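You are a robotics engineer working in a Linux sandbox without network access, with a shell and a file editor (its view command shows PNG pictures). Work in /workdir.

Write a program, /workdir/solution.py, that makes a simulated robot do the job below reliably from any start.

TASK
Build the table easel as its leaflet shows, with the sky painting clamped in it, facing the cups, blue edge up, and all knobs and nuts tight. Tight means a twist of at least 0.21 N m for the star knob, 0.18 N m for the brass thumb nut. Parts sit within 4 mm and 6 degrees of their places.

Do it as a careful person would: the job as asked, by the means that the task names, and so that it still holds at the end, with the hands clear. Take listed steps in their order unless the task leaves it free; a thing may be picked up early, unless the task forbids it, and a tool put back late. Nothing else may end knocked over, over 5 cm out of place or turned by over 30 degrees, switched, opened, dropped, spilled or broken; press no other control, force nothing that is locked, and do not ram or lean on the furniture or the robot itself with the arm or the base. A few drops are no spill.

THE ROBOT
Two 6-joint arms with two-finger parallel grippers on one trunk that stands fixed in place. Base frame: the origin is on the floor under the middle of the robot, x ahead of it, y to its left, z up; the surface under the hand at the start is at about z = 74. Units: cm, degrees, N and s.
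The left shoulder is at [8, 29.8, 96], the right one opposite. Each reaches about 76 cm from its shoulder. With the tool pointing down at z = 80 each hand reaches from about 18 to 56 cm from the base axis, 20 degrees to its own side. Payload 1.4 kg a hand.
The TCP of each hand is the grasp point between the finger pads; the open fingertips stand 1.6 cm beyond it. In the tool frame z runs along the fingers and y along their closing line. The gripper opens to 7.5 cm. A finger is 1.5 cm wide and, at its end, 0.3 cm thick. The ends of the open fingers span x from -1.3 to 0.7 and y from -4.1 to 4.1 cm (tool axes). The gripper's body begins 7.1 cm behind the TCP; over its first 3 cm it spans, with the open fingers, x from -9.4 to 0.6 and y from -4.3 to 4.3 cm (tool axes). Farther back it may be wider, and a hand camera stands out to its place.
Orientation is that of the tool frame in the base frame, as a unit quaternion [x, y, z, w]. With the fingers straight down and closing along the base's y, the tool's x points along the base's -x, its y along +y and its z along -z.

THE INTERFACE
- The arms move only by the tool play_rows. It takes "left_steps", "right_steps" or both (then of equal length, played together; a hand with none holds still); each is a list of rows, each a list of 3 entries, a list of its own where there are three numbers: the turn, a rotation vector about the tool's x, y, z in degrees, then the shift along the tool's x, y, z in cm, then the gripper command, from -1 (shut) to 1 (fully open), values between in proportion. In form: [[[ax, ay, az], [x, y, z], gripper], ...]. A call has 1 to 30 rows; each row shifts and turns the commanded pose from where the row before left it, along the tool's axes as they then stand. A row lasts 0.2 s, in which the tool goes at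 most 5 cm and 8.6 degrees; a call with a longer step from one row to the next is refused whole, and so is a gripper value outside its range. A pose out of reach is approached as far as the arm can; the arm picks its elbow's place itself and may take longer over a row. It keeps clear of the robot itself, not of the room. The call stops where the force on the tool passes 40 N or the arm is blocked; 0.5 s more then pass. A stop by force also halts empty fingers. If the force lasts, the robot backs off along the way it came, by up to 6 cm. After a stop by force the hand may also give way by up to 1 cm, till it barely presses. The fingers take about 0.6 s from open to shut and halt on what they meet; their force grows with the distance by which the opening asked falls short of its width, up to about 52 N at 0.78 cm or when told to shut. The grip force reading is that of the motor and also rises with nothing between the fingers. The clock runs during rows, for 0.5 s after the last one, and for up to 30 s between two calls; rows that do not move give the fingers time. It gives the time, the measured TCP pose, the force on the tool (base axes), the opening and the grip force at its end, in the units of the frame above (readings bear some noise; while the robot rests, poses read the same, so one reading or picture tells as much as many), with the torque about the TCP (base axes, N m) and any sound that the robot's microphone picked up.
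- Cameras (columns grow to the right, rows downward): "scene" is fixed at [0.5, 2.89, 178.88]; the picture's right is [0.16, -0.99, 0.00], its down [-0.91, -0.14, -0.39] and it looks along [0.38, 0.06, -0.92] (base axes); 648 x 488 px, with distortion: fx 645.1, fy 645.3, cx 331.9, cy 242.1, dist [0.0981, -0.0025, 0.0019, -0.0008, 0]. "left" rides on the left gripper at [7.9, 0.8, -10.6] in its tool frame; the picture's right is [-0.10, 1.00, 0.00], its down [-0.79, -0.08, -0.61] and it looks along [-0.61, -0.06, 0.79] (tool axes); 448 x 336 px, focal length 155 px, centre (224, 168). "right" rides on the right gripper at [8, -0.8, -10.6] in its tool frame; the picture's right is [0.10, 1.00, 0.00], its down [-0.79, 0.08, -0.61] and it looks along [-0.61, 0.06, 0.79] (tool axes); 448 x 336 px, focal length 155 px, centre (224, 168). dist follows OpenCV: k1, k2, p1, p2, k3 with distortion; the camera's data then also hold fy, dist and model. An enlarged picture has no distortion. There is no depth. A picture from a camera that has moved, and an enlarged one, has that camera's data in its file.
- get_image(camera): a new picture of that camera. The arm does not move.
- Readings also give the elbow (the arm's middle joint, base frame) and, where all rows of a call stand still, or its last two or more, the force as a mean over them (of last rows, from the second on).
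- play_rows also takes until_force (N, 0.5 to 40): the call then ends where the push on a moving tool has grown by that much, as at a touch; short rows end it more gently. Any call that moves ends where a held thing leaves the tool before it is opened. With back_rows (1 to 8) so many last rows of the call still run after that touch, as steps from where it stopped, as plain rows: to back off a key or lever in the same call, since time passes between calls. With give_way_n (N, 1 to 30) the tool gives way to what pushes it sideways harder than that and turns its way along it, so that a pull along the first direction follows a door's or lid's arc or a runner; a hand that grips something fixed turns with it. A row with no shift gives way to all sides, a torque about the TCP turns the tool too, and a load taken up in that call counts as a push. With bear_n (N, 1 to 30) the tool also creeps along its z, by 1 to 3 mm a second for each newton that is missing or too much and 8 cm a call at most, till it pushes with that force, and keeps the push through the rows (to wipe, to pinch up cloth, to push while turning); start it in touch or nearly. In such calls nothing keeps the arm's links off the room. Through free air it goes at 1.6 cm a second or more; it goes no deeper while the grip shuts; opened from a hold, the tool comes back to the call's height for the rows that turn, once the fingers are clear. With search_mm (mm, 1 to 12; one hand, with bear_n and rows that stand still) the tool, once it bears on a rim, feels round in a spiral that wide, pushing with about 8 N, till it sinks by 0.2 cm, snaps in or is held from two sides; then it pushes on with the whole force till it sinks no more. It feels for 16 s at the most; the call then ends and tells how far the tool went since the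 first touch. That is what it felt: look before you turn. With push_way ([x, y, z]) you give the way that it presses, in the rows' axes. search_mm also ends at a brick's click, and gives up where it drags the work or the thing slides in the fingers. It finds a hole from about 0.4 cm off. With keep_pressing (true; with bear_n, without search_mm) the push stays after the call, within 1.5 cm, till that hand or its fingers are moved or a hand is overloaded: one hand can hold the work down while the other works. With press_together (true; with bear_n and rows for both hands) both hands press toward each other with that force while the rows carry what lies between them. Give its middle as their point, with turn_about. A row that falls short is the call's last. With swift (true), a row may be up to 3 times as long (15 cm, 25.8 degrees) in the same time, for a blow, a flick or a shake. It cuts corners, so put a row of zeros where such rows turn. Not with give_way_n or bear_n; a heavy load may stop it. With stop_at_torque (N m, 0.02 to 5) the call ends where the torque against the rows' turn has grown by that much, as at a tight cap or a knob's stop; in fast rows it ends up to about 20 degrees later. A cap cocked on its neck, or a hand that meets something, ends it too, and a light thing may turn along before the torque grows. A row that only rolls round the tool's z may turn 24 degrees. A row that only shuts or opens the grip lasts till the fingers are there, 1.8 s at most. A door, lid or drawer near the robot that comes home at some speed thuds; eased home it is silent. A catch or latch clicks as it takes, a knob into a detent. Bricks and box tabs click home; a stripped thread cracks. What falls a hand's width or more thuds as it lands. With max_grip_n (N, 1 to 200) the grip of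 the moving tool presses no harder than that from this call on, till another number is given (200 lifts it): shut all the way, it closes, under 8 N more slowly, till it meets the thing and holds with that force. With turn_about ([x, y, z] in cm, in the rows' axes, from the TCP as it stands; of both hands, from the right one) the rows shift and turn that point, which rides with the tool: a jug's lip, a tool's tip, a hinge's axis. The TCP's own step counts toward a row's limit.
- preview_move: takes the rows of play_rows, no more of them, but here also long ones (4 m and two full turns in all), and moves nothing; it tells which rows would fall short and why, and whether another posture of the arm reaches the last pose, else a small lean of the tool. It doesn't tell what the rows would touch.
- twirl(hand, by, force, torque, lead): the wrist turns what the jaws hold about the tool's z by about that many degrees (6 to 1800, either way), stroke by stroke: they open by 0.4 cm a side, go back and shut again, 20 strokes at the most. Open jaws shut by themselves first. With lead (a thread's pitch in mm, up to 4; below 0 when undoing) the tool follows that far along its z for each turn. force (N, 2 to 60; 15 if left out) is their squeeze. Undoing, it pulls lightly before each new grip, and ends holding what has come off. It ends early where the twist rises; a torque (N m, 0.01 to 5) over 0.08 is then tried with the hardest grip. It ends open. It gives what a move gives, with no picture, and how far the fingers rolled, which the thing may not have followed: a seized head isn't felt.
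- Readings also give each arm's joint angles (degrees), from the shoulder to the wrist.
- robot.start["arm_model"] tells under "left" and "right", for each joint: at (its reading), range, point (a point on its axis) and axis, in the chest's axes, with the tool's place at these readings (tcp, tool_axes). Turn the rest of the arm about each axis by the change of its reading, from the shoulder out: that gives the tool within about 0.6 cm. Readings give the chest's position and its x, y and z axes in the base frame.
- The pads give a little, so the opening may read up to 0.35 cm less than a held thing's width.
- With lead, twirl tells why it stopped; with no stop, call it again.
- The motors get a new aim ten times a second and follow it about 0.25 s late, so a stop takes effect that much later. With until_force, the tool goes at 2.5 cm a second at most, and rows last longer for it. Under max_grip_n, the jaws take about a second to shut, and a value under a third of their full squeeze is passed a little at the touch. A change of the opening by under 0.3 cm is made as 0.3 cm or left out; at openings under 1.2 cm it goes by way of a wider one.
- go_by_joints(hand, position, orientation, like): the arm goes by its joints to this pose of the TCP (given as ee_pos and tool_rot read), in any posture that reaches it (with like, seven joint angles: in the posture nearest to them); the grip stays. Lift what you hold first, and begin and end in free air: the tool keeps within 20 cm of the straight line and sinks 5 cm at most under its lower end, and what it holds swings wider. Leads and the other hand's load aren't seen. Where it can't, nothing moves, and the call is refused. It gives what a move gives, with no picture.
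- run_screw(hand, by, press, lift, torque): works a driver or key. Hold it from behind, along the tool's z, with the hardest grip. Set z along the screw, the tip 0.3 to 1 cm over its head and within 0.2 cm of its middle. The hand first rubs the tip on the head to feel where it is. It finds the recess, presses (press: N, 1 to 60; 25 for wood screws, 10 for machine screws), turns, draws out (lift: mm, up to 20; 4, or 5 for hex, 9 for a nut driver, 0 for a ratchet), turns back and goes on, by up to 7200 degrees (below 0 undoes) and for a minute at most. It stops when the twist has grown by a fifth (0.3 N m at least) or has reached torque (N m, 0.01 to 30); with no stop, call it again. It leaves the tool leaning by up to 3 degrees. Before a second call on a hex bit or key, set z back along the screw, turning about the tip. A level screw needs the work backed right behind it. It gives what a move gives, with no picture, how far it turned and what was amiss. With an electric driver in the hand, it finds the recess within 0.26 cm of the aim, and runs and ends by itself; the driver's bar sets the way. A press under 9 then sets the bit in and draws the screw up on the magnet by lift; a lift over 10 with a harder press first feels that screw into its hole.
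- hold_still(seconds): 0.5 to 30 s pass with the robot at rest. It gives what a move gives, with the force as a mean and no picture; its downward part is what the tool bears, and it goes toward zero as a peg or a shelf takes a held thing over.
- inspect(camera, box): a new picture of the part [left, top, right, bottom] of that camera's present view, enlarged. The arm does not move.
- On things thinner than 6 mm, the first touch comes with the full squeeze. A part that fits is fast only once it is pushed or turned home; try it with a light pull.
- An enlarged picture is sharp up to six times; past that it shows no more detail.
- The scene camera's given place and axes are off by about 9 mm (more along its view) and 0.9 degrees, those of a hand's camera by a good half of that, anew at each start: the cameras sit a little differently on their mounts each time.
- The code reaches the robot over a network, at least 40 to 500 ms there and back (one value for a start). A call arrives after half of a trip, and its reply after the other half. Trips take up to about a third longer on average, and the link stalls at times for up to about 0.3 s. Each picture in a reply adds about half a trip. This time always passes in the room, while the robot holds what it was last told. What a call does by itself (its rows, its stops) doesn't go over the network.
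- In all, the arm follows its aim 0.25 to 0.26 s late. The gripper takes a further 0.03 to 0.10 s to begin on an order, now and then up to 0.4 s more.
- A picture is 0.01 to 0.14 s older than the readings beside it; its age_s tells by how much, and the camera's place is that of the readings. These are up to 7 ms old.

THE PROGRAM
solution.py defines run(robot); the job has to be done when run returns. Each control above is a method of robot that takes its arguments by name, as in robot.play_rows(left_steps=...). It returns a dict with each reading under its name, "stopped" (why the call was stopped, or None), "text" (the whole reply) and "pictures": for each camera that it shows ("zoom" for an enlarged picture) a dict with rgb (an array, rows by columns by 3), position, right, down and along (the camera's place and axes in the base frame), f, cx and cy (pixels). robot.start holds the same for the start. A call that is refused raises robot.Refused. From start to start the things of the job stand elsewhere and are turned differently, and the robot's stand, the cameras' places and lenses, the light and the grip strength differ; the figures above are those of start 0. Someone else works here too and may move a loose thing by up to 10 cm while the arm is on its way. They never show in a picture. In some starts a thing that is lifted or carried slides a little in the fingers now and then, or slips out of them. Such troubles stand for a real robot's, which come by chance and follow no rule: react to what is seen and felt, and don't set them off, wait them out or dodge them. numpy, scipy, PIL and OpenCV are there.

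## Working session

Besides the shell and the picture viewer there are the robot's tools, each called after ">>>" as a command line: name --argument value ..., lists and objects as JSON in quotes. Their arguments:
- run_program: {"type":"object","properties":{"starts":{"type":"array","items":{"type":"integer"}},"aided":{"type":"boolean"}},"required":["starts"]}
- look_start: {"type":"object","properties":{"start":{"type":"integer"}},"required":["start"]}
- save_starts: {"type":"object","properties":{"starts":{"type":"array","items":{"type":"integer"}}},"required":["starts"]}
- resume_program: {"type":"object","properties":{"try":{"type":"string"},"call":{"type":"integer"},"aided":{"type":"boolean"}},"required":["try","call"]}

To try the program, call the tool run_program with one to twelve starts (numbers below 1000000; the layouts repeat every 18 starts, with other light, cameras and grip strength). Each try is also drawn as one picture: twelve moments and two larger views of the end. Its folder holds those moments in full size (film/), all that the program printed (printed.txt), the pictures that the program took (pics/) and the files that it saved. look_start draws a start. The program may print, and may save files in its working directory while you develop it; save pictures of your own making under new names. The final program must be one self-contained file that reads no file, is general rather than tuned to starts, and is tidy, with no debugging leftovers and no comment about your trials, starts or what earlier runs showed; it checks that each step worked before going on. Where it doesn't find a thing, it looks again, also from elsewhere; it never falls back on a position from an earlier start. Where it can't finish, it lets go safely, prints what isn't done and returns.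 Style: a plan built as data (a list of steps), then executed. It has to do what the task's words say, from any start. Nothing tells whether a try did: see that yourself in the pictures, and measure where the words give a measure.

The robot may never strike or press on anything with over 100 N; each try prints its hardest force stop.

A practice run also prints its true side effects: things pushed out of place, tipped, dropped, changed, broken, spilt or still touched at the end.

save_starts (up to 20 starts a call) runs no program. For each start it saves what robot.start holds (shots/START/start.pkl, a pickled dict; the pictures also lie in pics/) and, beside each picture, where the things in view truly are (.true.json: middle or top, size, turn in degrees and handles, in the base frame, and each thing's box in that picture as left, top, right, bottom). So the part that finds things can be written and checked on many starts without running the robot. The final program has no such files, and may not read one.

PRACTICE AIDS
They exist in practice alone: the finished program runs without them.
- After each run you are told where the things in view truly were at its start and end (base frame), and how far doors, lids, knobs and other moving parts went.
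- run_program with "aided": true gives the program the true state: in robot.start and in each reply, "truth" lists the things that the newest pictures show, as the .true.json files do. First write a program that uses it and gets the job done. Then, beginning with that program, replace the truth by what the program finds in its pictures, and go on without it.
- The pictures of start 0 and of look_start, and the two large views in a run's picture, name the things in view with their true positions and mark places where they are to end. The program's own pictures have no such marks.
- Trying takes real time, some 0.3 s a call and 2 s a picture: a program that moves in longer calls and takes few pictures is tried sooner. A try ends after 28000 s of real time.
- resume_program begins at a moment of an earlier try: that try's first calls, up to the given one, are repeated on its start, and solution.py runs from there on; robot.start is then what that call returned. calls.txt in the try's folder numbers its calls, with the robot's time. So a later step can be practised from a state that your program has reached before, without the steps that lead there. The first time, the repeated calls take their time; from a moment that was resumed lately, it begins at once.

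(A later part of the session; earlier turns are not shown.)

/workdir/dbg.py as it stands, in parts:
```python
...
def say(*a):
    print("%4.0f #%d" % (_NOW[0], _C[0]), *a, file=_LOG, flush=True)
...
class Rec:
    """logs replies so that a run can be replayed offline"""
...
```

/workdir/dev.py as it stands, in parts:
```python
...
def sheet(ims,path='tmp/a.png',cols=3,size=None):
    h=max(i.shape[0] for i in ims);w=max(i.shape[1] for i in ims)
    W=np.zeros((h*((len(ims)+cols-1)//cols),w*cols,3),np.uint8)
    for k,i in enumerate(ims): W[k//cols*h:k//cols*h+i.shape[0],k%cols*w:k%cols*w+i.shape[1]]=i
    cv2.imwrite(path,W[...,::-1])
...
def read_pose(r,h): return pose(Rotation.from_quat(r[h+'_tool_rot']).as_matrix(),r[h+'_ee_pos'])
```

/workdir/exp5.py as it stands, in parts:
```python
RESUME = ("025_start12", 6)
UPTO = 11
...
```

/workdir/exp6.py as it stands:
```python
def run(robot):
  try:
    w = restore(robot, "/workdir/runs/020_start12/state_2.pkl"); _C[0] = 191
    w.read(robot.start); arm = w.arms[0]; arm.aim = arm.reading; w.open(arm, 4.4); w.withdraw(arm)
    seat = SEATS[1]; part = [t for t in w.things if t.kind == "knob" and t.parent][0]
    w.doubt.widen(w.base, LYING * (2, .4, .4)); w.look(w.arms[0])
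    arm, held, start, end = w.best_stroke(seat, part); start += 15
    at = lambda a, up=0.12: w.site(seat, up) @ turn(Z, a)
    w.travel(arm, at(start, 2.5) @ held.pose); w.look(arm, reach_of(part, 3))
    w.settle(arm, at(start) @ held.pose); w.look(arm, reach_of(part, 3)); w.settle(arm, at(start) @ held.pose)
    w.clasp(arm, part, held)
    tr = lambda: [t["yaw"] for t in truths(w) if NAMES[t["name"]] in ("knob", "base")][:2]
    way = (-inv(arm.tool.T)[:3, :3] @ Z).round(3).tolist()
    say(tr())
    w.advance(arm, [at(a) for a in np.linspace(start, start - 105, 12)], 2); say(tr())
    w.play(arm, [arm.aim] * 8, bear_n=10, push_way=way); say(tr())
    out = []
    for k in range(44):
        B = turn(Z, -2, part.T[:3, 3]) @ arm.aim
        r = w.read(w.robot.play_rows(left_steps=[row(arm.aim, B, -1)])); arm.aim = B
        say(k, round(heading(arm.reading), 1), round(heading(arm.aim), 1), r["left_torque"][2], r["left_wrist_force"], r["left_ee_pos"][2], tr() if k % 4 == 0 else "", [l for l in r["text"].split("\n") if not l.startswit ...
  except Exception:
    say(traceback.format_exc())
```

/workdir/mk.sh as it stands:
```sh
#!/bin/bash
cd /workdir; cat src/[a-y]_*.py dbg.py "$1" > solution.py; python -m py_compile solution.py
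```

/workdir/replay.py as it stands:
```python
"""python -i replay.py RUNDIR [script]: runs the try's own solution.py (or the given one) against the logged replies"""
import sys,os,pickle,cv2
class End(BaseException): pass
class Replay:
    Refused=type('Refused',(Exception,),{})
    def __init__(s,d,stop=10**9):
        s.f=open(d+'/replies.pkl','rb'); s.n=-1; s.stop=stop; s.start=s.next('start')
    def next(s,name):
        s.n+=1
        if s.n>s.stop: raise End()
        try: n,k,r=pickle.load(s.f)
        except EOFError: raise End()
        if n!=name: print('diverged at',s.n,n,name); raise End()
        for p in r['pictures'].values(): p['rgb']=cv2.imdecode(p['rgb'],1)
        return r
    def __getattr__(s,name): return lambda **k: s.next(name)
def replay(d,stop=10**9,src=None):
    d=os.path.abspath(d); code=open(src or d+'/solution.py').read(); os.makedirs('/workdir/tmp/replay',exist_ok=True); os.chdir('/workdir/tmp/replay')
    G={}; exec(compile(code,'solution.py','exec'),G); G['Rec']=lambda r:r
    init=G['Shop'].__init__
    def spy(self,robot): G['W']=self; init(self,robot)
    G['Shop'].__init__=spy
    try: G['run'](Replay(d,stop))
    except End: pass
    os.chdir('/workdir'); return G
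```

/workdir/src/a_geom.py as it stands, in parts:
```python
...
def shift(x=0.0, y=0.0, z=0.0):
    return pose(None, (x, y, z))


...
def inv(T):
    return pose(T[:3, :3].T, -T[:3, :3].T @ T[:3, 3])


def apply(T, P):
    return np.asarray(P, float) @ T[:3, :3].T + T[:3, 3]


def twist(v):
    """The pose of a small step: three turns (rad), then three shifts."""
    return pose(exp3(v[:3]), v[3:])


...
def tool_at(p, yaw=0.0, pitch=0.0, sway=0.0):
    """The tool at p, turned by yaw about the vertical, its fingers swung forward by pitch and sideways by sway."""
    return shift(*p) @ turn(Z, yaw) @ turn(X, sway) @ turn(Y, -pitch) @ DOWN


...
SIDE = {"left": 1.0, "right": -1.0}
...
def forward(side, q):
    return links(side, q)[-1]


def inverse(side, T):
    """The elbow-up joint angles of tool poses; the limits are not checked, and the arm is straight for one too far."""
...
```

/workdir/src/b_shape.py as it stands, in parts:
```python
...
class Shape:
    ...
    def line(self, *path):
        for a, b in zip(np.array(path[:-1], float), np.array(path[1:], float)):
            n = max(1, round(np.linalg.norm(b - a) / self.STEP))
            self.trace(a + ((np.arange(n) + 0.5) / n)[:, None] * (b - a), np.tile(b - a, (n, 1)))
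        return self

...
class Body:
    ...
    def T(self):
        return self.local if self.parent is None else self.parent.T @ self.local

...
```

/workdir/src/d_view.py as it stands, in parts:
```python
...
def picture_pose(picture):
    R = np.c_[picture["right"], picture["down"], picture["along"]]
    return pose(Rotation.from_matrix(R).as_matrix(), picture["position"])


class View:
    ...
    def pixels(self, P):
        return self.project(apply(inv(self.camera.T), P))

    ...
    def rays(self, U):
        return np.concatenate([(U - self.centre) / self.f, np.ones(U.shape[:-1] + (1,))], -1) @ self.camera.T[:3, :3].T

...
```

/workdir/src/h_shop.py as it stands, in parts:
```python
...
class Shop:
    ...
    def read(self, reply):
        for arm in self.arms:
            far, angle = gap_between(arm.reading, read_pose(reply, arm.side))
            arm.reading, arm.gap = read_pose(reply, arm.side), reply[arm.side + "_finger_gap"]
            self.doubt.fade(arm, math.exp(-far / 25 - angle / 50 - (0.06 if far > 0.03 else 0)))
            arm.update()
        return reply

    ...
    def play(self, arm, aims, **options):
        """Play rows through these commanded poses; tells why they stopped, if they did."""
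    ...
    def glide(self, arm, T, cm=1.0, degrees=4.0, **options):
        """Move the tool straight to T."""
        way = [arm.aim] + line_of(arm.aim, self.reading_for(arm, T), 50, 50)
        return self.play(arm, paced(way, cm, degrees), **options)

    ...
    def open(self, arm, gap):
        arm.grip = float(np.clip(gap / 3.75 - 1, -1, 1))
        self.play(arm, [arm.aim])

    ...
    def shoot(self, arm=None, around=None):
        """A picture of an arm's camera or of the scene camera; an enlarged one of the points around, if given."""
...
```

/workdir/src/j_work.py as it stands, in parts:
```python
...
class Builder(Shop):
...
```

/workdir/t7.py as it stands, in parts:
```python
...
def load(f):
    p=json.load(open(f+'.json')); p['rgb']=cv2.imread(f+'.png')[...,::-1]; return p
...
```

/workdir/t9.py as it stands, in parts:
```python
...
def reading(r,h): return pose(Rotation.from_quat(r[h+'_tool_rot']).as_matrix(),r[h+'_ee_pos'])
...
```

View /workdir/tmp/a.png

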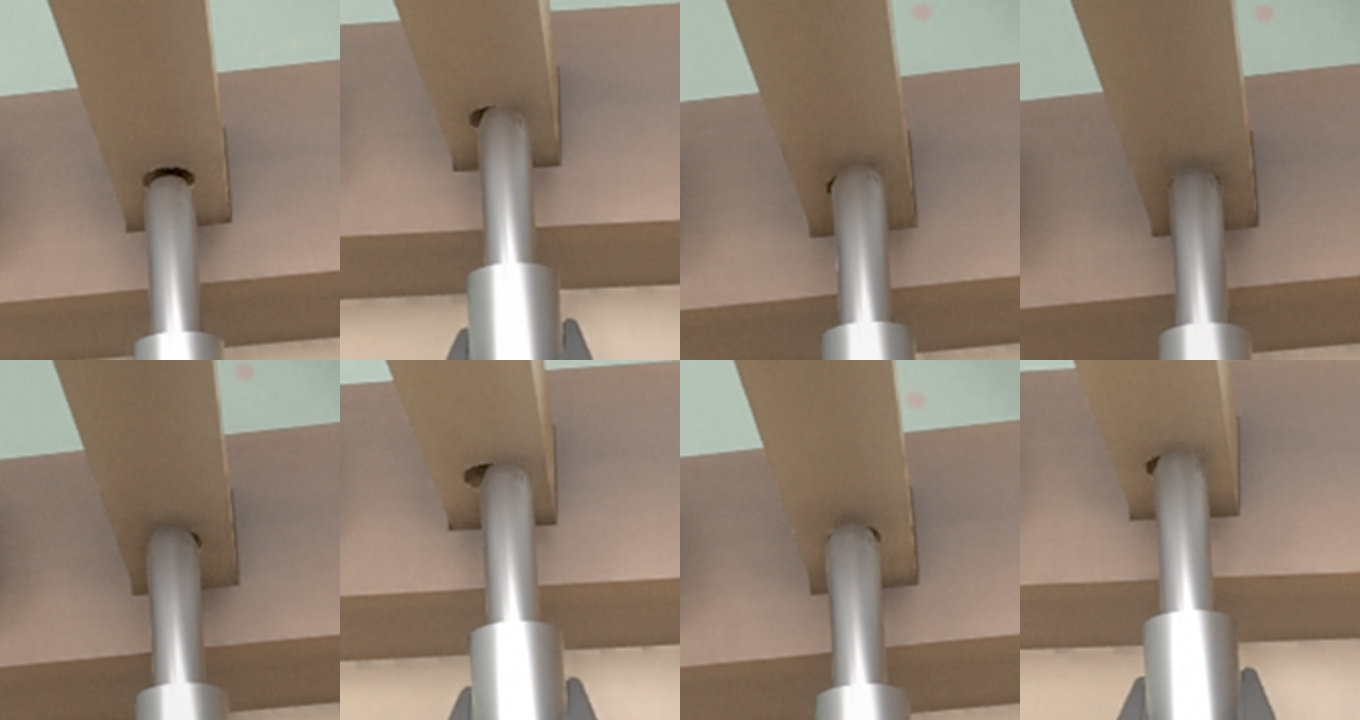

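```bash
cd /workdir; cat > t17.py <<'E'
exec(open('dev.py').read())
rows=[]
for d in ['020_start12','021_start12','024_start12','025_start12','026_start12']:
    f=open('runs/%s/replies.pkl'%d,'rb'); aim={}; last={}
    while True:
        try: n,k,r=pickle.load(f)
        except EOFError: break
        if n=='start':
            for h in SIDE: aim[h]=None; last[h]=read_pose(r,h)
            if d=='020_start12' : aim=dict(last)
            continue
        if n!='play_rows': continue
        for h in SIDE:
            if h+'_steps' not in k: continue
            now=read_pose(r,h)
            if aim[h] is None: aim[h]=last[h]; known=False
            prev=aim[h]
            for a,b,g in k[h+'_steps']: prev=aim[h]; aim[h]=aim[h]@twist(np.r_[np.radians(a),b])
            if r['stopped']: aim[h]=now
            elif len(k)==1:
                qa,qn,ql=inverse(h,aim[h]),inverse(h,now),inverse(h,last[h])
                rows.append((d,h,len(k[h+'_steps']),r['time'],qa-qn,qn-ql,qa-inverse(h,prev),qn))
            last[h]=now
import matplotlib; matplotlib.use('Agg'); import matplotlib.pyplot as P
fig,ax=P.subplots(3,6,figsize=(18,10))
R=[r for r in rows if r[0]=='020_start12' and r[1]=='left']
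for j in range(6):
    ax[0,j].plot([np.clip(r[5][j],-2,2) for r in R],[r[4][j] for r in R],'.'); ax[0,j].grid()
    ax[1,j].plot([r[3] for r in R],[r[4][j] for r in R],'.-'); ax[1,j].grid()
R=[r for r in rows if r[0]=='026_start12' and r[1]=='left']
for j in range(6):
    ax[2,j].plot([np.clip(r[5][j],-2,2) for r in R],[r[4][j] for r in R],'.'); ax[2,j].grid()
P.tight_layout(); P.savefig('tmp/a.png',dpi=75)
E
python t17.py
```

```text
Traceback (most recent call last):
  File "/workdir/t17.py", line 24, in <module>
    import matplotlib; matplotlib.use('Agg'); import matplotlib.pyplot as P
    ^^^^^^^^^^^^^^^^^
ModuleNotFoundError: No module named 'matplotlib'
```

View /workdir/tmp/a.png

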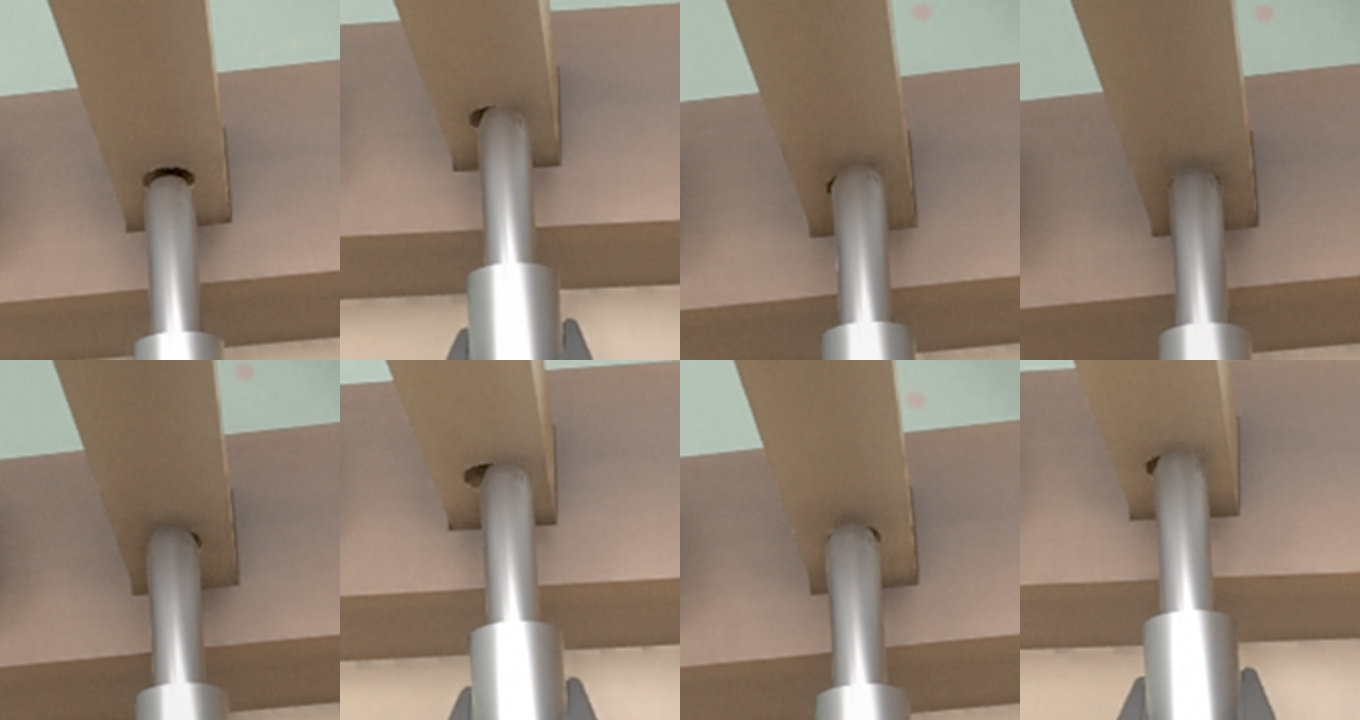

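```bash
cd /workdir; cat >> dev.py <<'E'
def plot(xs,ys,xr=None,yr=None,size=(220,220),title='',colors=None,line=False):
    xs,ys=np.asarray(xs,float),np.asarray(ys,float); xr=xr or (xs.min(),xs.max()); yr=yr or (ys.min(),ys.max())
    im=np.full((size[1],size[0],3),255,np.uint8); f=lambda x,y:(int((x-xr[0])/(xr[1]-xr[0]+1e-9)*(size[0]-1)),int((yr[1]-y)/(yr[1]-yr[0]+1e-9)*(size[1]-1)))
    cv2.line(im,f(xr[0],0),f(xr[1],0),(180,180,180)); cv2.line(im,f(0,yr[0]),f(0,yr[1]),(180,180,180)); cv2.rectangle(im,(0,0),(size[0]-1,size[1]-1),(0,0,0))
    for i,(x,y) in enumerate(zip(xs,ys)):
        cv2.circle(im,f(x,y),2,colors[i] if colors is not None else (0,0,200),-1)
        if line and i: cv2.line(im,f(xs[i-1],ys[i-1]),f(x,y),(0,0,200))
    cv2.putText(im,'%s x%.3g..%.3g y%.3g..%.3g'%((title,)+tuple(xr)+tuple(yr)),(3,12),0,0.36,(0,0,0)); return im
E
python - <<'E'
s=open('/workdir/t17.py').read()
s=s[:s.index('import matplotlib')]+'''
ims=[]
for d in ['020_start12','026_start12']:
    R=[r for r in rows if r[0]==d and r[1]=='left']
    c=[(0,0,200) if r[2]>1 else (220,0,0) for r in R]
    ims+=[plot([np.clip(r[5][j],-1.9,1.9) for r in R],[r[4][j] for r in R],(-2,2),(-1,1),title='q%d'%j,colors=c) for j in range(6)]
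    ims+=[plot([r[3] for r in R],[r[4][j] for r in R],None,(-1,1),title='q%d'%j,colors=c) for j in range(6)]
sheet(ims,cols=6)
'''
open('/workdir/t17.py','w').write(s)
E
python t17.py
```

```text
(no output)
```

View /workdir/tmp/a.png

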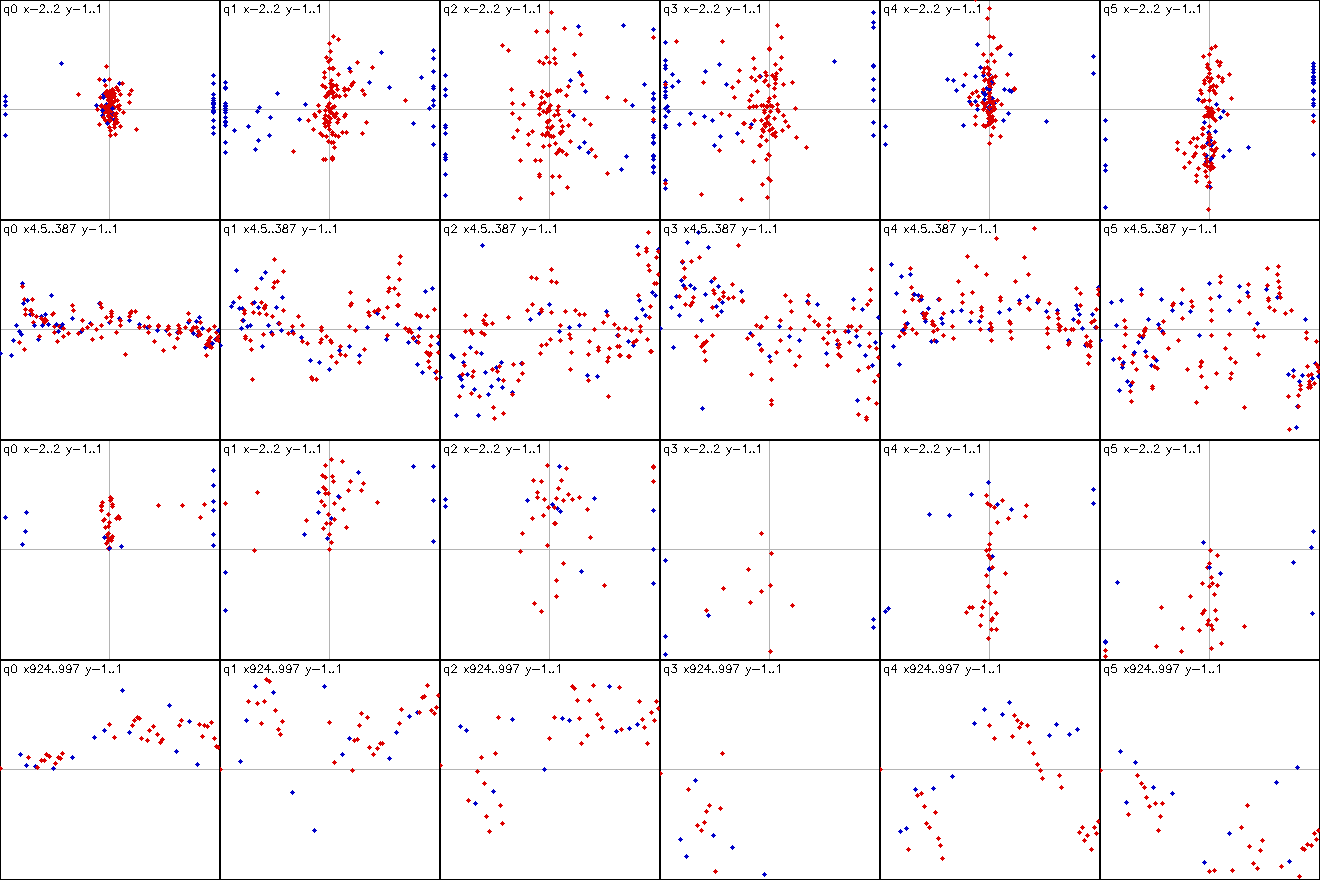

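```bash
cd /workdir; cat > exp7.py <<'E'
def run(robot):
  try:
    w = Builder(Rec(robot)); arm = w.arms[0]
    w.glide(arm, tool_at((35, 22, 98), -30, 30), 2, 6); w.play(arm, [arm.aim] * 5)
    q0 = inverse("left", arm.aim); out = []
    def go(qs, tag):
        w.play(arm, [forward("left", q) for q in qs]); out.append((tag, qs[-1] - q0, arm.q - q0, arm.reading[:3, 3].copy(), arm.aim[:3, 3].copy()))
    ramp = np.r_[np.arange(0, 1.0, .1), np.arange(1.0, -1.0, -.1), np.arange(-1, 0.01, .1)]
    for a in ramp: go([q0 + a], "ramp")
    for k in range(6): go([q0] * 3, "still")
    rng = np.random.default_rng(0)
    for k in range(14): go([q0 + rng.normal(size=6) * .5], "step")
    for k in range(14):
        q = q0 + rng.normal(size=6) * .5; go([q] * 6, "long")
    for k in range(14):
        q = q0 + rng.normal(size=6) * .5; go([q + .7 * (-1) ** i * (1 - i / 8) * np.array([.5, .6, .8, 1, 1, 1]) for i in range(9)], "dither")
    pickle.dump(out, open("out.pkl", "wb"))
  except Exception:
    say(traceback.format_exc())
E
./mk.sh exp7.py
```

```text
(no output)
```

>>> run_program --starts '[12]'

```text
start 12: the program ran to its end; ended at 114 s after 91 calls; force stops 0; side effects: none; picture: runs/027_start12/film.png
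truly, at the start (base frame, cm): easel base middle [40.6, 16.6, 77.5], turned -91.0 degrees; foot beam middle [22.0, 17.4, 75.8], turned -90.0 degrees; easel upright middle [41.8, 34.0, 74.9], turned -88.0 degrees; ledge peg middle [60.2, -1.2, 76.4], turned 69.0 degrees; dipper cup middle [25.9, -18.6, 75.7], turned 143.0 degrees; easel upright middle [35.6, 38.2, 74.9], turned -90.0 degrees; ledge peg middle [58.4, 4.7, 76.4], turned -95.0 degrees; dipper cup middle [36.3, -25.4, 75.7], turned 110.0 degrees; canvas ledge middle [35.6, 43.6, 76.0], turned 0.0 degrees; sky painting middle [49.1, -12.6, 81.3], turned -92.0 degrees; top clamp middle [39.5, -11.3, 75.1], turned 82.0 degrees; head rail middle [24.4, -5.4, 74.6], turned -92.0 degrees; star knob middle [31.4, -3.9, 74.7], turned 71.0 degrees; brass thumb nut middle [55.0, 15.6, 74.7], turned 171.0 degrees; star knob middle [29.3, 17.0, 74.7], turned 69.0 degrees; brass thumb nut middle [52.1, 2.7, 74.7], turned 126.0 degrees
truly, at the end (base frame, cm): easel base middle [40.6, 16.6, 77.5], turned -91.0 degrees; foot beam middle [22.0, 17.4, 75.8], turned -90.0 degrees; easel upright middle [41.8, 34.0, 74.9], turned -88.0 degrees; ledge peg middle [60.2, -1.2, 76.4], turned 69.0 degrees; dipper cup middle [25.9, -18.6, 75.7], turned 143.0 degrees; easel upright middle [35.6, 38.2, 74.9], turned -90.0 degrees; ledge peg middle [58.4, 4.7, 76.4], turned -95.0 degrees; dipper cup middle [36.3, -25.4, 75.7], turned 110.0 degrees; canvas ledge middle [35.6, 43.6, 76.0], turned 0.0 degrees; sky painting middle [49.1, -12.6, 81.3], turned -92.0 degrees; top clamp middle [39.5, -11.3, 75.1], turned 82.0 degrees; head rail middle [24.4, -5.4, 74.6], turned -92.0 degrees; star knob middle [31.4, -3.9, 74.7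], turned 71.0 degrees; brass thumb nut middle [55.0, 15.6, 74.7], turned 171.0 degrees; star knob middle [29.3, 17.0, 74.7], turned 69.0 degrees; brass thumb nut middle [52.1, 2.7, 74.7], turned 126.0 degrees
```

```bash
cd /workdir; cat > t18.py <<'E'
exec(open('dev.py').read())
o=pickle.load(open(sorted(glob.glob('runs/*/out.pkl'))[-1],'rb')); ims=[]
R=[r for r in o if r[0]=='ramp']
ims+=[plot([r[1][j] for r in R],[r[2][j] for r in R],(-1.3,1.3),(-1.3,1.3),title='q%d'%j,line=True) for j in range(6)]
for tag in ['still','step','long','dither']:
    R=[r for r in o if r[0]==tag]; e=np.array([r[2]-r[1] for r in R]); p=np.array([r[3]-r[4] for r in R]); print(tag,e.mean(0),e.std(0),p.mean(0),p.std(0))
    if tag!='still': ims+=[plot(np.diff([r[1][j] for r in R]),e[1:,j],(-1.5,1.5),(-.7,.7),title=tag) for j in range(6)]
    else: print(p)
sheet(ims,cols=6)
E
python t18.py
```

```text
still [ 0.16 -0.05  0.01 -0.41 -0.22 -0.16] [0.06 0.01 0.03 0.02 0.01 0.01] [ 0.17 -0.01  0.08] [0.   0.03 0.01]
[[ 0.17 -0.03  0.09]
 [ 0.16 -0.03  0.09]
 [ 0.16 -0.03  0.08]
 [ 0.17  0.02  0.08]
 [ 0.17  0.02  0.07]
 [ 0.17  0.02  0.07]]
step [ 0.14 -0.    0.13 -0.19 -0.1  -0.11] [0.16 0.18 0.22 0.31 0.22 0.25] [ 0.04  0.04 -0.04] [0.13 0.08 0.09]
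long [ 0.15 -0.08  0.25 -0.12 -0.06  0.04] [0.14 0.15 0.18 0.33 0.2  0.26] [-0.04  0.07 -0.09] [0.11 0.08 0.08]
dither [ 0.09  0.04  0.06 -0.16 -0.06  0.07] [0.1  0.07 0.15 0.1  0.1  0.16] [ 0.04  0.02 -0.04] [0.04 0.04 0.06]
```

View /workdir/tmp/a.png

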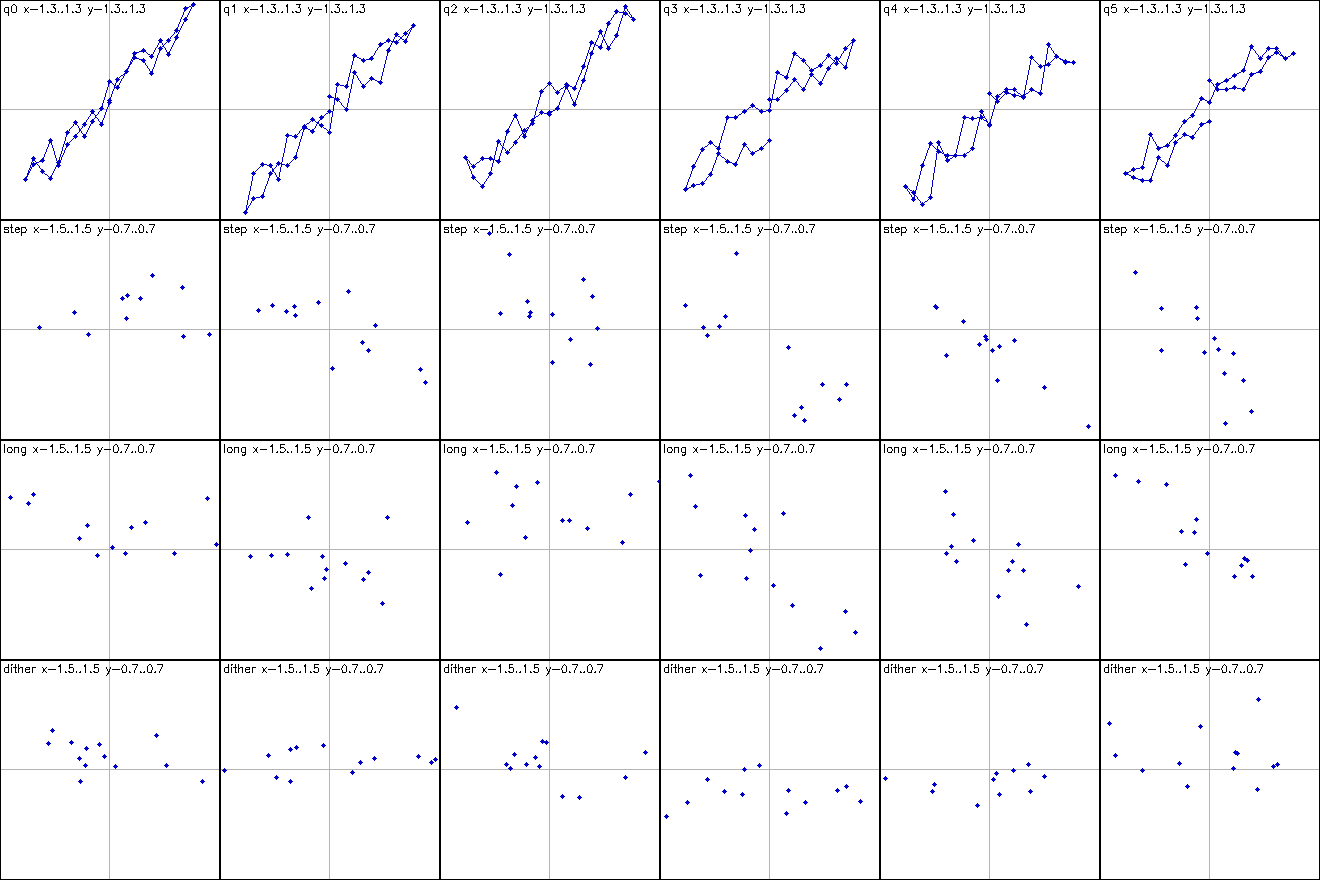

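```bash
cd /workdir; cat > exp7.py <<'E'
def run(robot):
  try:
    w = Builder(Rec(robot)); arm = w.arms[0]
    w.glide(arm, tool_at((35, 22, 92), -30, 30), 2, 6); w.play(arm, [arm.aim] * 5)
    T0 = arm.aim; out = []
    def go(Ts, tag):
        w.play(arm, Ts); r = w.robot.inspect(camera="left", box=[112, 0, 336, 168]); p = r["pictures"]["zoom"]
        out.append((tag, arm.aim.copy(), arm.reading.copy(), p))
    for a in np.r_[np.arange(0, .8, .07), np.arange(.8, -.3, -.07)]: go([shift(a * .6, a * .8, 0) @ T0], "ramp")
    q0 = inverse("left", T0); rng = np.random.default_rng(0)
    for k in range(10):
        q = q0 + rng.normal(size=6) * .3; go([forward("left", q + .7 * (-1) ** i * (1 - i / 8) * np.array([.5, .6, .8, 1, 1, 1])) for i in range(9)], "dither")
    pickle.dump((arm.camera.local, out), open("out.pkl", "wb"))
  except Exception:
    say(traceback.format_exc())
E
./mk.sh exp7.py
```

```text
(no output)
```

>>> run_program --starts '[12]'

```text
start 12: the program ran to its end; ended at 56 s after 78 calls; force stops 0; side effects: none; picture: runs/028_start12/film.png
truly, at the start (base frame, cm): easel base middle [40.6, 16.6, 77.5], turned -91.0 degrees; foot beam middle [22.0, 17.4, 75.8], turned -90.0 degrees; easel upright middle [41.8, 34.0, 74.9], turned -88.0 degrees; ledge peg middle [60.2, -1.2, 76.4], turned 69.0 degrees; dipper cup middle [25.9, -18.6, 75.7], turned 143.0 degrees; easel upright middle [35.6, 38.2, 74.9], turned -90.0 degrees; ledge peg middle [58.4, 4.7, 76.4], turned -95.0 degrees; dipper cup middle [36.3, -25.4, 75.7], turned 110.0 degrees; canvas ledge middle [35.6, 43.6, 76.0], turned 0.0 degrees; sky painting middle [49.1, -12.6, 81.3], turned -92.0 degrees; top clamp middle [39.5, -11.3, 75.1], turned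 82.0 degrees; head rail middle [24.4, -5.4, 74.6], turned -92.0 degrees; star knob middle [31.4, -3.9, 74.7], turned 71.0 degrees; brass thumb nut middle [55.0, 15.6, 74.7], turned 171.0 degrees; star knob middle [29.3, 17.0, 74.7], turned 69.0 degrees; brass thumb nut middle [52.1, 2.7, 74.7], turned 126.0 degrees
truly, at the end (base frame, cm): easel base middle [40.6, 16.6, 77.5], turned -91.0 degrees; foot beam middle [22.0, 17.4, 75.8], turned -90.0 degrees; easel upright middle [41.8, 34.0, 74.9], turned -88.0 degrees; ledge peg middle [60.2, -1.2, 76.4], turned 69.0 degrees; dipper cup middle [25.9, -18.6, 75.7], turned 143.0 degrees; easel upright middle [35.6, 38.2, 74.9], turned -90.0 degrees; ledge peg middle [58.4, 4.7, 76.4], turned -95.0 degrees; dipper cup middle [36.3, -25.4, 75.7], turned 110.0 degrees; canvas ledge middle [35.6, 43.6, 76.0], turned 0.0 degrees; sky painting middle [49.1, -12.6, 81.3], turned -92.0 degrees; top clamp middle [39.5, -11.3, 75.1], turned 82.0 degrees; head rail middle [24.4, -5.4, 74.6], turned -92.0 degrees; star knob middle [31.4, -3.9, 74.7], turned 71.0 degrees; brass thumb nut middle [55.0, 15.6, 74.7], turned 171.0 degrees; star knob middle [29.3, 17.0, 74.7], turned 69.0 degrees; brass thumb nut middle [52.1, 2.7, 74.7], turned 126.0 degrees
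```

```bash
cd /workdir; cat > t18.py <<'E'
exec(open('dev.py').read())
M,o=pickle.load(open(sorted(glob.glob('runs/*/out.pkl'))[-1],'rb'))
g=[cv2.cvtColor(r[3]['rgb'],cv2.COLOR_RGB2GRAY) for r in o]
pts=cv2.goodFeaturesToTrack(g[0][:250],60,.02,12)
p=o[0][3]; f=p['f']; c=np.array([p['cx'],p['cy']])
def proj(T,P): Q=apply(inv(T@M),P); return Q[:,:2]/Q[:,2:]*f+c
C=o[0][2]@M; rays=np.c_[(pts[:,0]-c)/f,np.ones(len(pts))]@C[:3,:3].T; P=C[:3,3]+rays*((75.5-C[2,3])/rays[:,2:])
sc=np.median(apply(inv(C),P)[:,2])/f; S=[];A=[];R=[];K=[]
for r,im in zip(o,g):
    n,st,_=cv2.calcOpticalFlowPyrLK(g[0],im,pts,None,winSize=(21,21),maxLevel=3)
    S.append(np.median(n[:,0]-pts[:,0],0)*sc); A.append(np.median(proj(r[1],P)-pts[:,0],0)*sc); R.append(np.median(proj(r[2],P)-pts[:,0],0)*sc); K.append(np.median(proj(picture_pose(r[3])@inv(M),P)-pts[:,0],0)*sc)
S,A,R,K=map(np.array,(S,A,R,K)); n=len(S); ims=[]
for j in range(2):
    ims.append(plot(np.tile(np.arange(n),4),np.r_[S[:,j],A[:,j],R[:,j],K[:,j]],size=(650,400),colors=[(0,0,0)]*n+[(0,160,0)]*n+[(255,0,0)]*n+[(0,0,255)]*n))
    ims.append(plot(np.tile(np.arange(n),3),np.r_[(A-S)[:,j],(R-S)[:,j],(K-S)[:,j]],yr=(-.3,.3),size=(650,400),colors=[(0,160,0)]*n+[(255,0,0)]*n+[(0,0,255)]*n))
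for s in (slice(0,28),slice(28,None)): print((A-S)[s].std(0),(R-S)[s].std(0),(K-S)[s].std(0))
sheet(ims,cols=2)
E
python t18.py
```

```text
[0.13 0.07] [0.1  0.05] [0.1  0.04]
[0.06 0.07] [0.06 0.04] [0.06 0.03]
```

View /workdir/tmp/a.png

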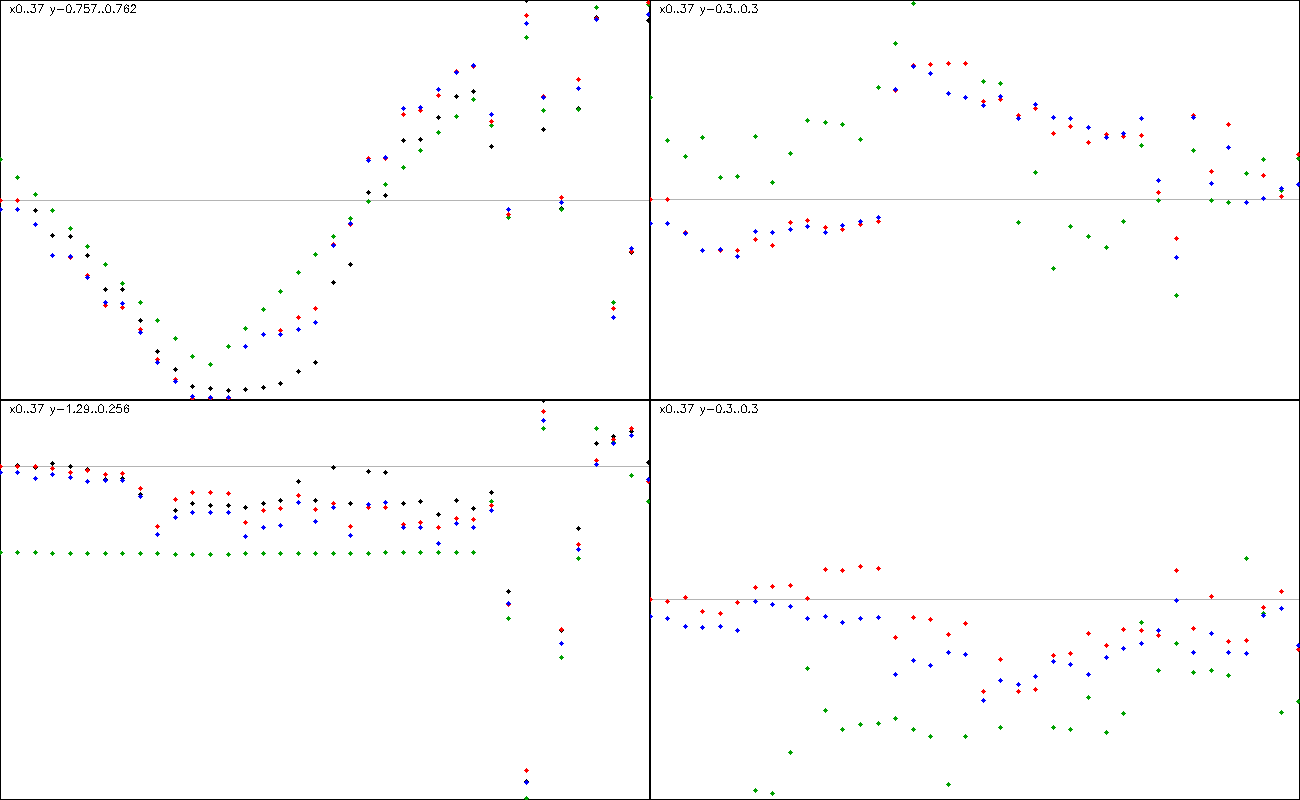

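```bash
cd /workdir; grep -n "study\|max_grip" runs/024_start12/log.txt | sed -n '20,30p' | cut -c1-170; cat > t19.py <<'E'
from replay import *
import numpy as np
G=replay('runs/024_start12',stop=int(sys.argv[1])-426)
W=G['W'] if 'W' in G else None
E
grep -n "def restore" -A8 dbg.py | head -3
```

```text
105: 769 #509   study 17 base 0.75/57 peg 0.80/41 cup 0.70/104 painting 0.90/89 clamp 0.96/262 rail 0.93/15 nut 0.89/45
108: 770 #511   study 18 base 0.82/56 peg 0.80/41 cup 0.67/104 painting 0.93/86 clamp 0.96/262 rail 0.94/17 nut 0.93/44
113: 775 #515   study 19 base 0.60/86 peg 0.91/35 cup 0.64/121 peg 0.96/28 painting 0.94/141 clamp 0.96/244 nut 0.91/53
120: 788 #520   study 20 base 0.93/213 beam 0.96/215 upright 1.00/48 upright 0.99/164 peg 0.81/37 ledge 0.97/121 knob 0.50/56 nut 0.83/12 knob 0.61/44 nut 0.57/14
122: 790 #522   study 21 base 0.90/193 beam 0.97/209 upright 0.98/57 upright 0.99/175 peg 0.93/14 ledge 0.89/175 knob 0.47/66 nut 0.78/32
130: 798 #530   play l 2 {'max_grip_n': 60} [31.4  38.29 75.73] F [0.7, 0.7, 3.4] M [-0.04, -0.16, 0.05] gap 1.73 
132: 800 #532   study 22 base 0.97/210 beam 0.97/223 upright 0.97/60 upright 0.99/132 peg 0.67/27 ledge 0.94/125 knob 0.59/58 nut 0.86/22 knob 0.66/32 nut 0.62/13
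136: 808 #536   study 23 beam 0.92/330 upright 0.91/77 upright 0.95/248 peg 0.67/52 ledge 0.77/128 knob 0.57/65 knob 0.62/155
140: 810 #540   study 24 beam 0.88/333 upright 0.88/74 upright 0.95/246 peg 0.66/53 ledge 0.77/132 knob 0.56/68 knob 0.65/152
147: 815 #547   study 25 beam 0.92/372 upright 0.85/54 upright 0.95/251 peg 0.78/60 ledge 0.78/129 knob 0.48/84 knob 0.62/151
152: 818 #552   study 26 beam 0.94/359 upright 0.84/63 upright 0.94/250 peg 0.71/58 ledge 0.88/129 knob 0.48/75 knob 0.61/153
62:def restore(robot, path):
63-    import builtins; builtins._G = globals()
64-    rec = Rec(robot)
```

```bash
cd /workdir; python - <<'E'
s=open('replay.py').read()
s=s.replace("    try: G['run']","""    shoot=G['Shop'].shoot; G['SHOTS']=[]
    def keep(self,*a,**k): G['W']=self; v=shoot(self,*a,**k); G['SHOTS']=G['SHOTS'][-5:]+[v]; return v
    G['Shop'].shoot=keep
    try: G['run']""")
s=s.replace("G['Rec']=lambda r:r","G['Rec'].save=lambda *a:None; G['checkpoint']=lambda *a:None")
open('replay.py','w').write(s)
E
cat > t19.py <<'E'
from replay import *
import numpy as np
ims=[]
for stop in (520,522):
    G=replay('runs/024_start12',stop=stop-426); W=G['W']; v=G['SHOTS'][-1]
    p=[t for t in W.things if t.kind=='upright'][1]
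    zs=np.arange(-1,12,.01); xs=np.arange(-1.5,1.5,.01); Zs,Xs=np.meshgrid(zs,xs)
    top=np.sign(p.T[2,1])*.9
    U=v.pixels(G['apply'](p.T,np.c_[Xs.ravel(),np.full(Xs.size,top),Zs.ravel()])).reshape(Xs.shape+(2,)).astype(np.float32)
    im=cv2.remap(v.rgb,U[...,0],U[...,1],cv2.INTER_CUBIC)
    for z in np.arange(0,12,.5): cv2.line(im,(int((z+1)*100),0),(int((z+1)*100),40 if z%1==0 else 20),(255,0,0))
    cv2.circle(im,(635,150),41,(0,255,255)); ims.append(im)
cv2.imwrite('tmp/a.png',np.vstack(ims)[...,::-1])
E
python t19.py
```

```text
(no output)
```

View /workdir/tmp/a.png

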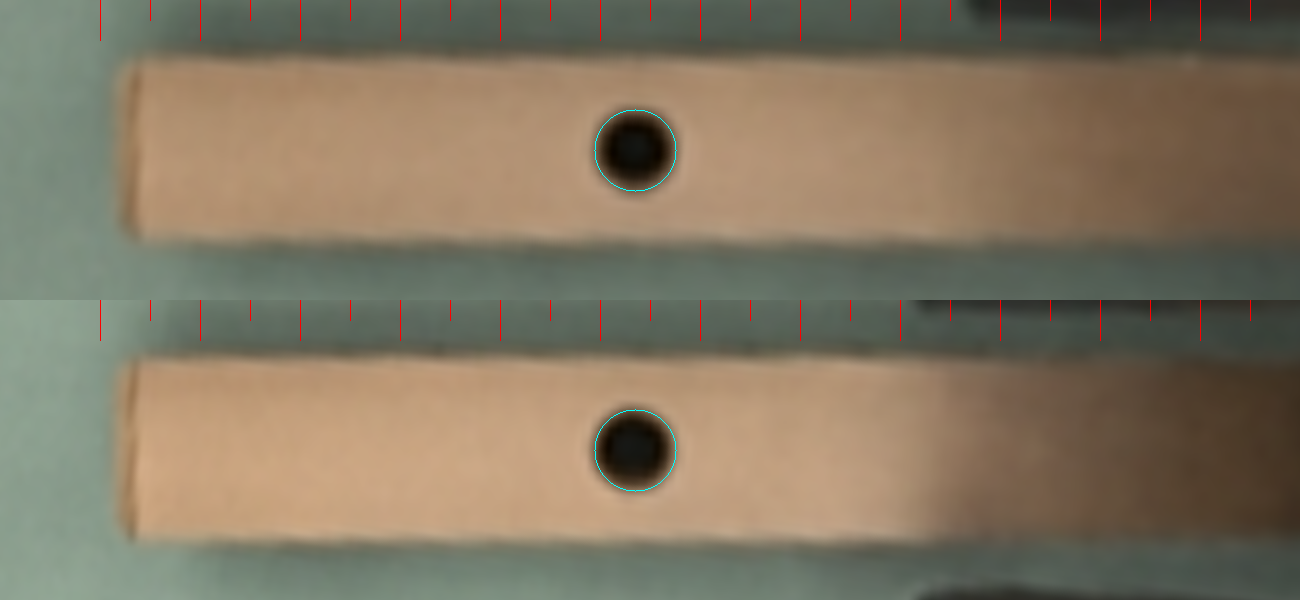

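```bash
cd /workdir; python - <<'E'
import json
for t in json.load(open('shots/12/pics/000_scene.true.json'))['things']: print(t)
E
cat > t19.py <<'E'
from replay import *
import numpy as np
ims=[]
for stop in (458,467,469,491):
    G=replay('runs/024_start12',stop=stop-426); W=G['W']; v=G['SHOTS'][-1]
    for p in [t for t in W.things if t.kind=='upright']:
        zs=np.arange(-1,27.5,.02); xs=np.arange(-1.3,1.3,.02); Zs,Xs=np.meshgrid(zs,xs)
        top=np.sign(p.T[2,1])*.9*np.clip(1-(Zs.ravel()-23.1)/2.7,.67,1)*(Zs.ravel()<24.05)
        U=v.pixels(G['apply'](p.T,np.c_[Xs.ravel(),top,Zs.ravel()])).reshape(Xs.shape+(2,)).astype(np.float32)
        im=cv2.remap(v.rgb,U[...,0],U[...,1],cv2.INTER_CUBIC)
        for z in np.arange(0,27.5,.5): cv2.line(im,(int((z+1)*50),0),(int((z+1)*50),20 if z%1==0 else 10),(255,0,0))
        ims.append(im)
cv2.imwrite('tmp/a.png',np.vstack(ims)[...,::-1])
E
python t19.py
```

```text
{'name': 'easel base', 'centre': [40.6, 16.6, 77.5], 'size': [25.0, 14.5, 7.0], 'yaw': -91.0, 'tilt': 0, 'foot_top_z': [74.0, 81.0], 'box': [255, 200, 368, 264]}
{'name': 'foot beam', 'centre': [22.0, 17.4, 75.8], 'size': [24.0, 4.0, 3.6], 'yaw': -90.0, 'tilt': 0, 'foot_top_z': [74.0, 77.6], 'box': [254, 302, 365, 324]}
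{'name': 'easel upright', 'centre': [41.8, 34.0, 74.9], 'size': [1.8, 1.8, 26.2], 'yaw': -88.0, 'tilt': 90, 'foot_top_z': [74.0, 75.8], 'box': [230, 174, 241, 285]}
{'name': 'ledge peg', 'centre': [60.2, -1.2, 76.4], 'size': [1.4, 1.4, 4.9], 'yaw': 69.0, 'tilt': 0, 'foot_top_z': [74.0, 78.9], 'box': [384, 141, 391, 153]}
{'name': 'dipper cup', 'centre': [25.9, -18.6, 75.7], 'size': [4.4, 4.4, 3.4], 'yaw': 143.0, 'tilt': 0, 'foot_top_z': [74.0, 77.4], 'box': [462, 282, 485, 303]}
{'name': 'easel upright', 'centre': [35.6, 38.2, 74.9], 'size': [1.8, 1.8, 26.2], 'yaw': -90.0, 'tilt': 90, 'foot_top_z': [74.0, 75.8], 'box': [210, 199, 222, 308]}
{'name': 'ledge peg', 'centre': [58.4, 4.7, 76.4], 'size': [1.4, 1.4, 4.9], 'yaw': -95.0, 'tilt': 0, 'foot_top_z': [74.0, 78.9], 'box': [360, 149, 366, 157]}
{'name': 'dipper cup', 'centre': [36.3, -25.4, 75.7], 'size': [4.4, 4.4, 3.4], 'yaw': 110.0, 'tilt': 0, 'foot_top_z': [74.0, 77.4], 'box': [489, 235, 511, 256]}
{'name': 'canvas ledge', 'centre': [35.6, 43.6, 76.0], 'size': [21.0, 5.6, 4.0], 'yaw': 0.0, 'tilt': 0, 'foot_top_z': [74.0, 78.0], 'box': [177, 207, 206, 304]}
{'name': 'sky painting', 'centre': [49.1, -12.6, 81.3], 'size': [18.0, 1.8, 13.0], 'yaw': -92.0, 'tilt': 0, 'foot_top_z': [74.8, 87.8], 'box': [399, 170, 449, 197]}
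{'name': 'top clamp', 'centre': [39.5, -11.3, 75.1], 'size': [15.0, 5.8, 2.3], 'yaw': 82.0, 'tilt': 0, 'foot_top_z': [74.0, 76.3], 'box': [401, 216, 469, 251]}
{'name': 'head rail', 'centre': [24.4, -5.4, 74.6], 'size': [13.6, 2.4, 1.2], 'yaw': -92.0, 'tilt': 0, 'foot_top_z': [74.0, 75.2], 'box': [381, 295, 443, 307]}
{'name': 'star knob', 'centre': [31.4, -3.9, 74.7], 'size': [3.2, 3.2, 1.5], 'yaw': 71.0, 'tilt': 0, 'foot_top_z': [74.0, 75.5], 'box': [397, 262, 412, 277]}
{'name': 'brass thumb nut', 'centre': [55.0, 15.6, 74.7], 'size': [2.6, 2.6, 1.5], 'yaw': 171.0, 'tilt': 0, 'foot_top_z': [74.0, 75.5]}
{'name': 'star knob', 'centre': [29.3, 17.0, 74.7], 'size': [3.2, 3.2, 1.5], 'yaw': 69.0, 'tilt': 0, 'foot_top_z': [74.0, 75.5], 'box': [304, 273, 317, 288]}
{'name': 'brass thumb nut', 'centre': [52.1, 2.7, 74.7], 'size': [2.6, 2.6, 1.5], 'yaw': 126.0, 'tilt': 0, 'foot_top_z': [74.0, 75.5], 'box': [366, 177, 377, 188]}
```

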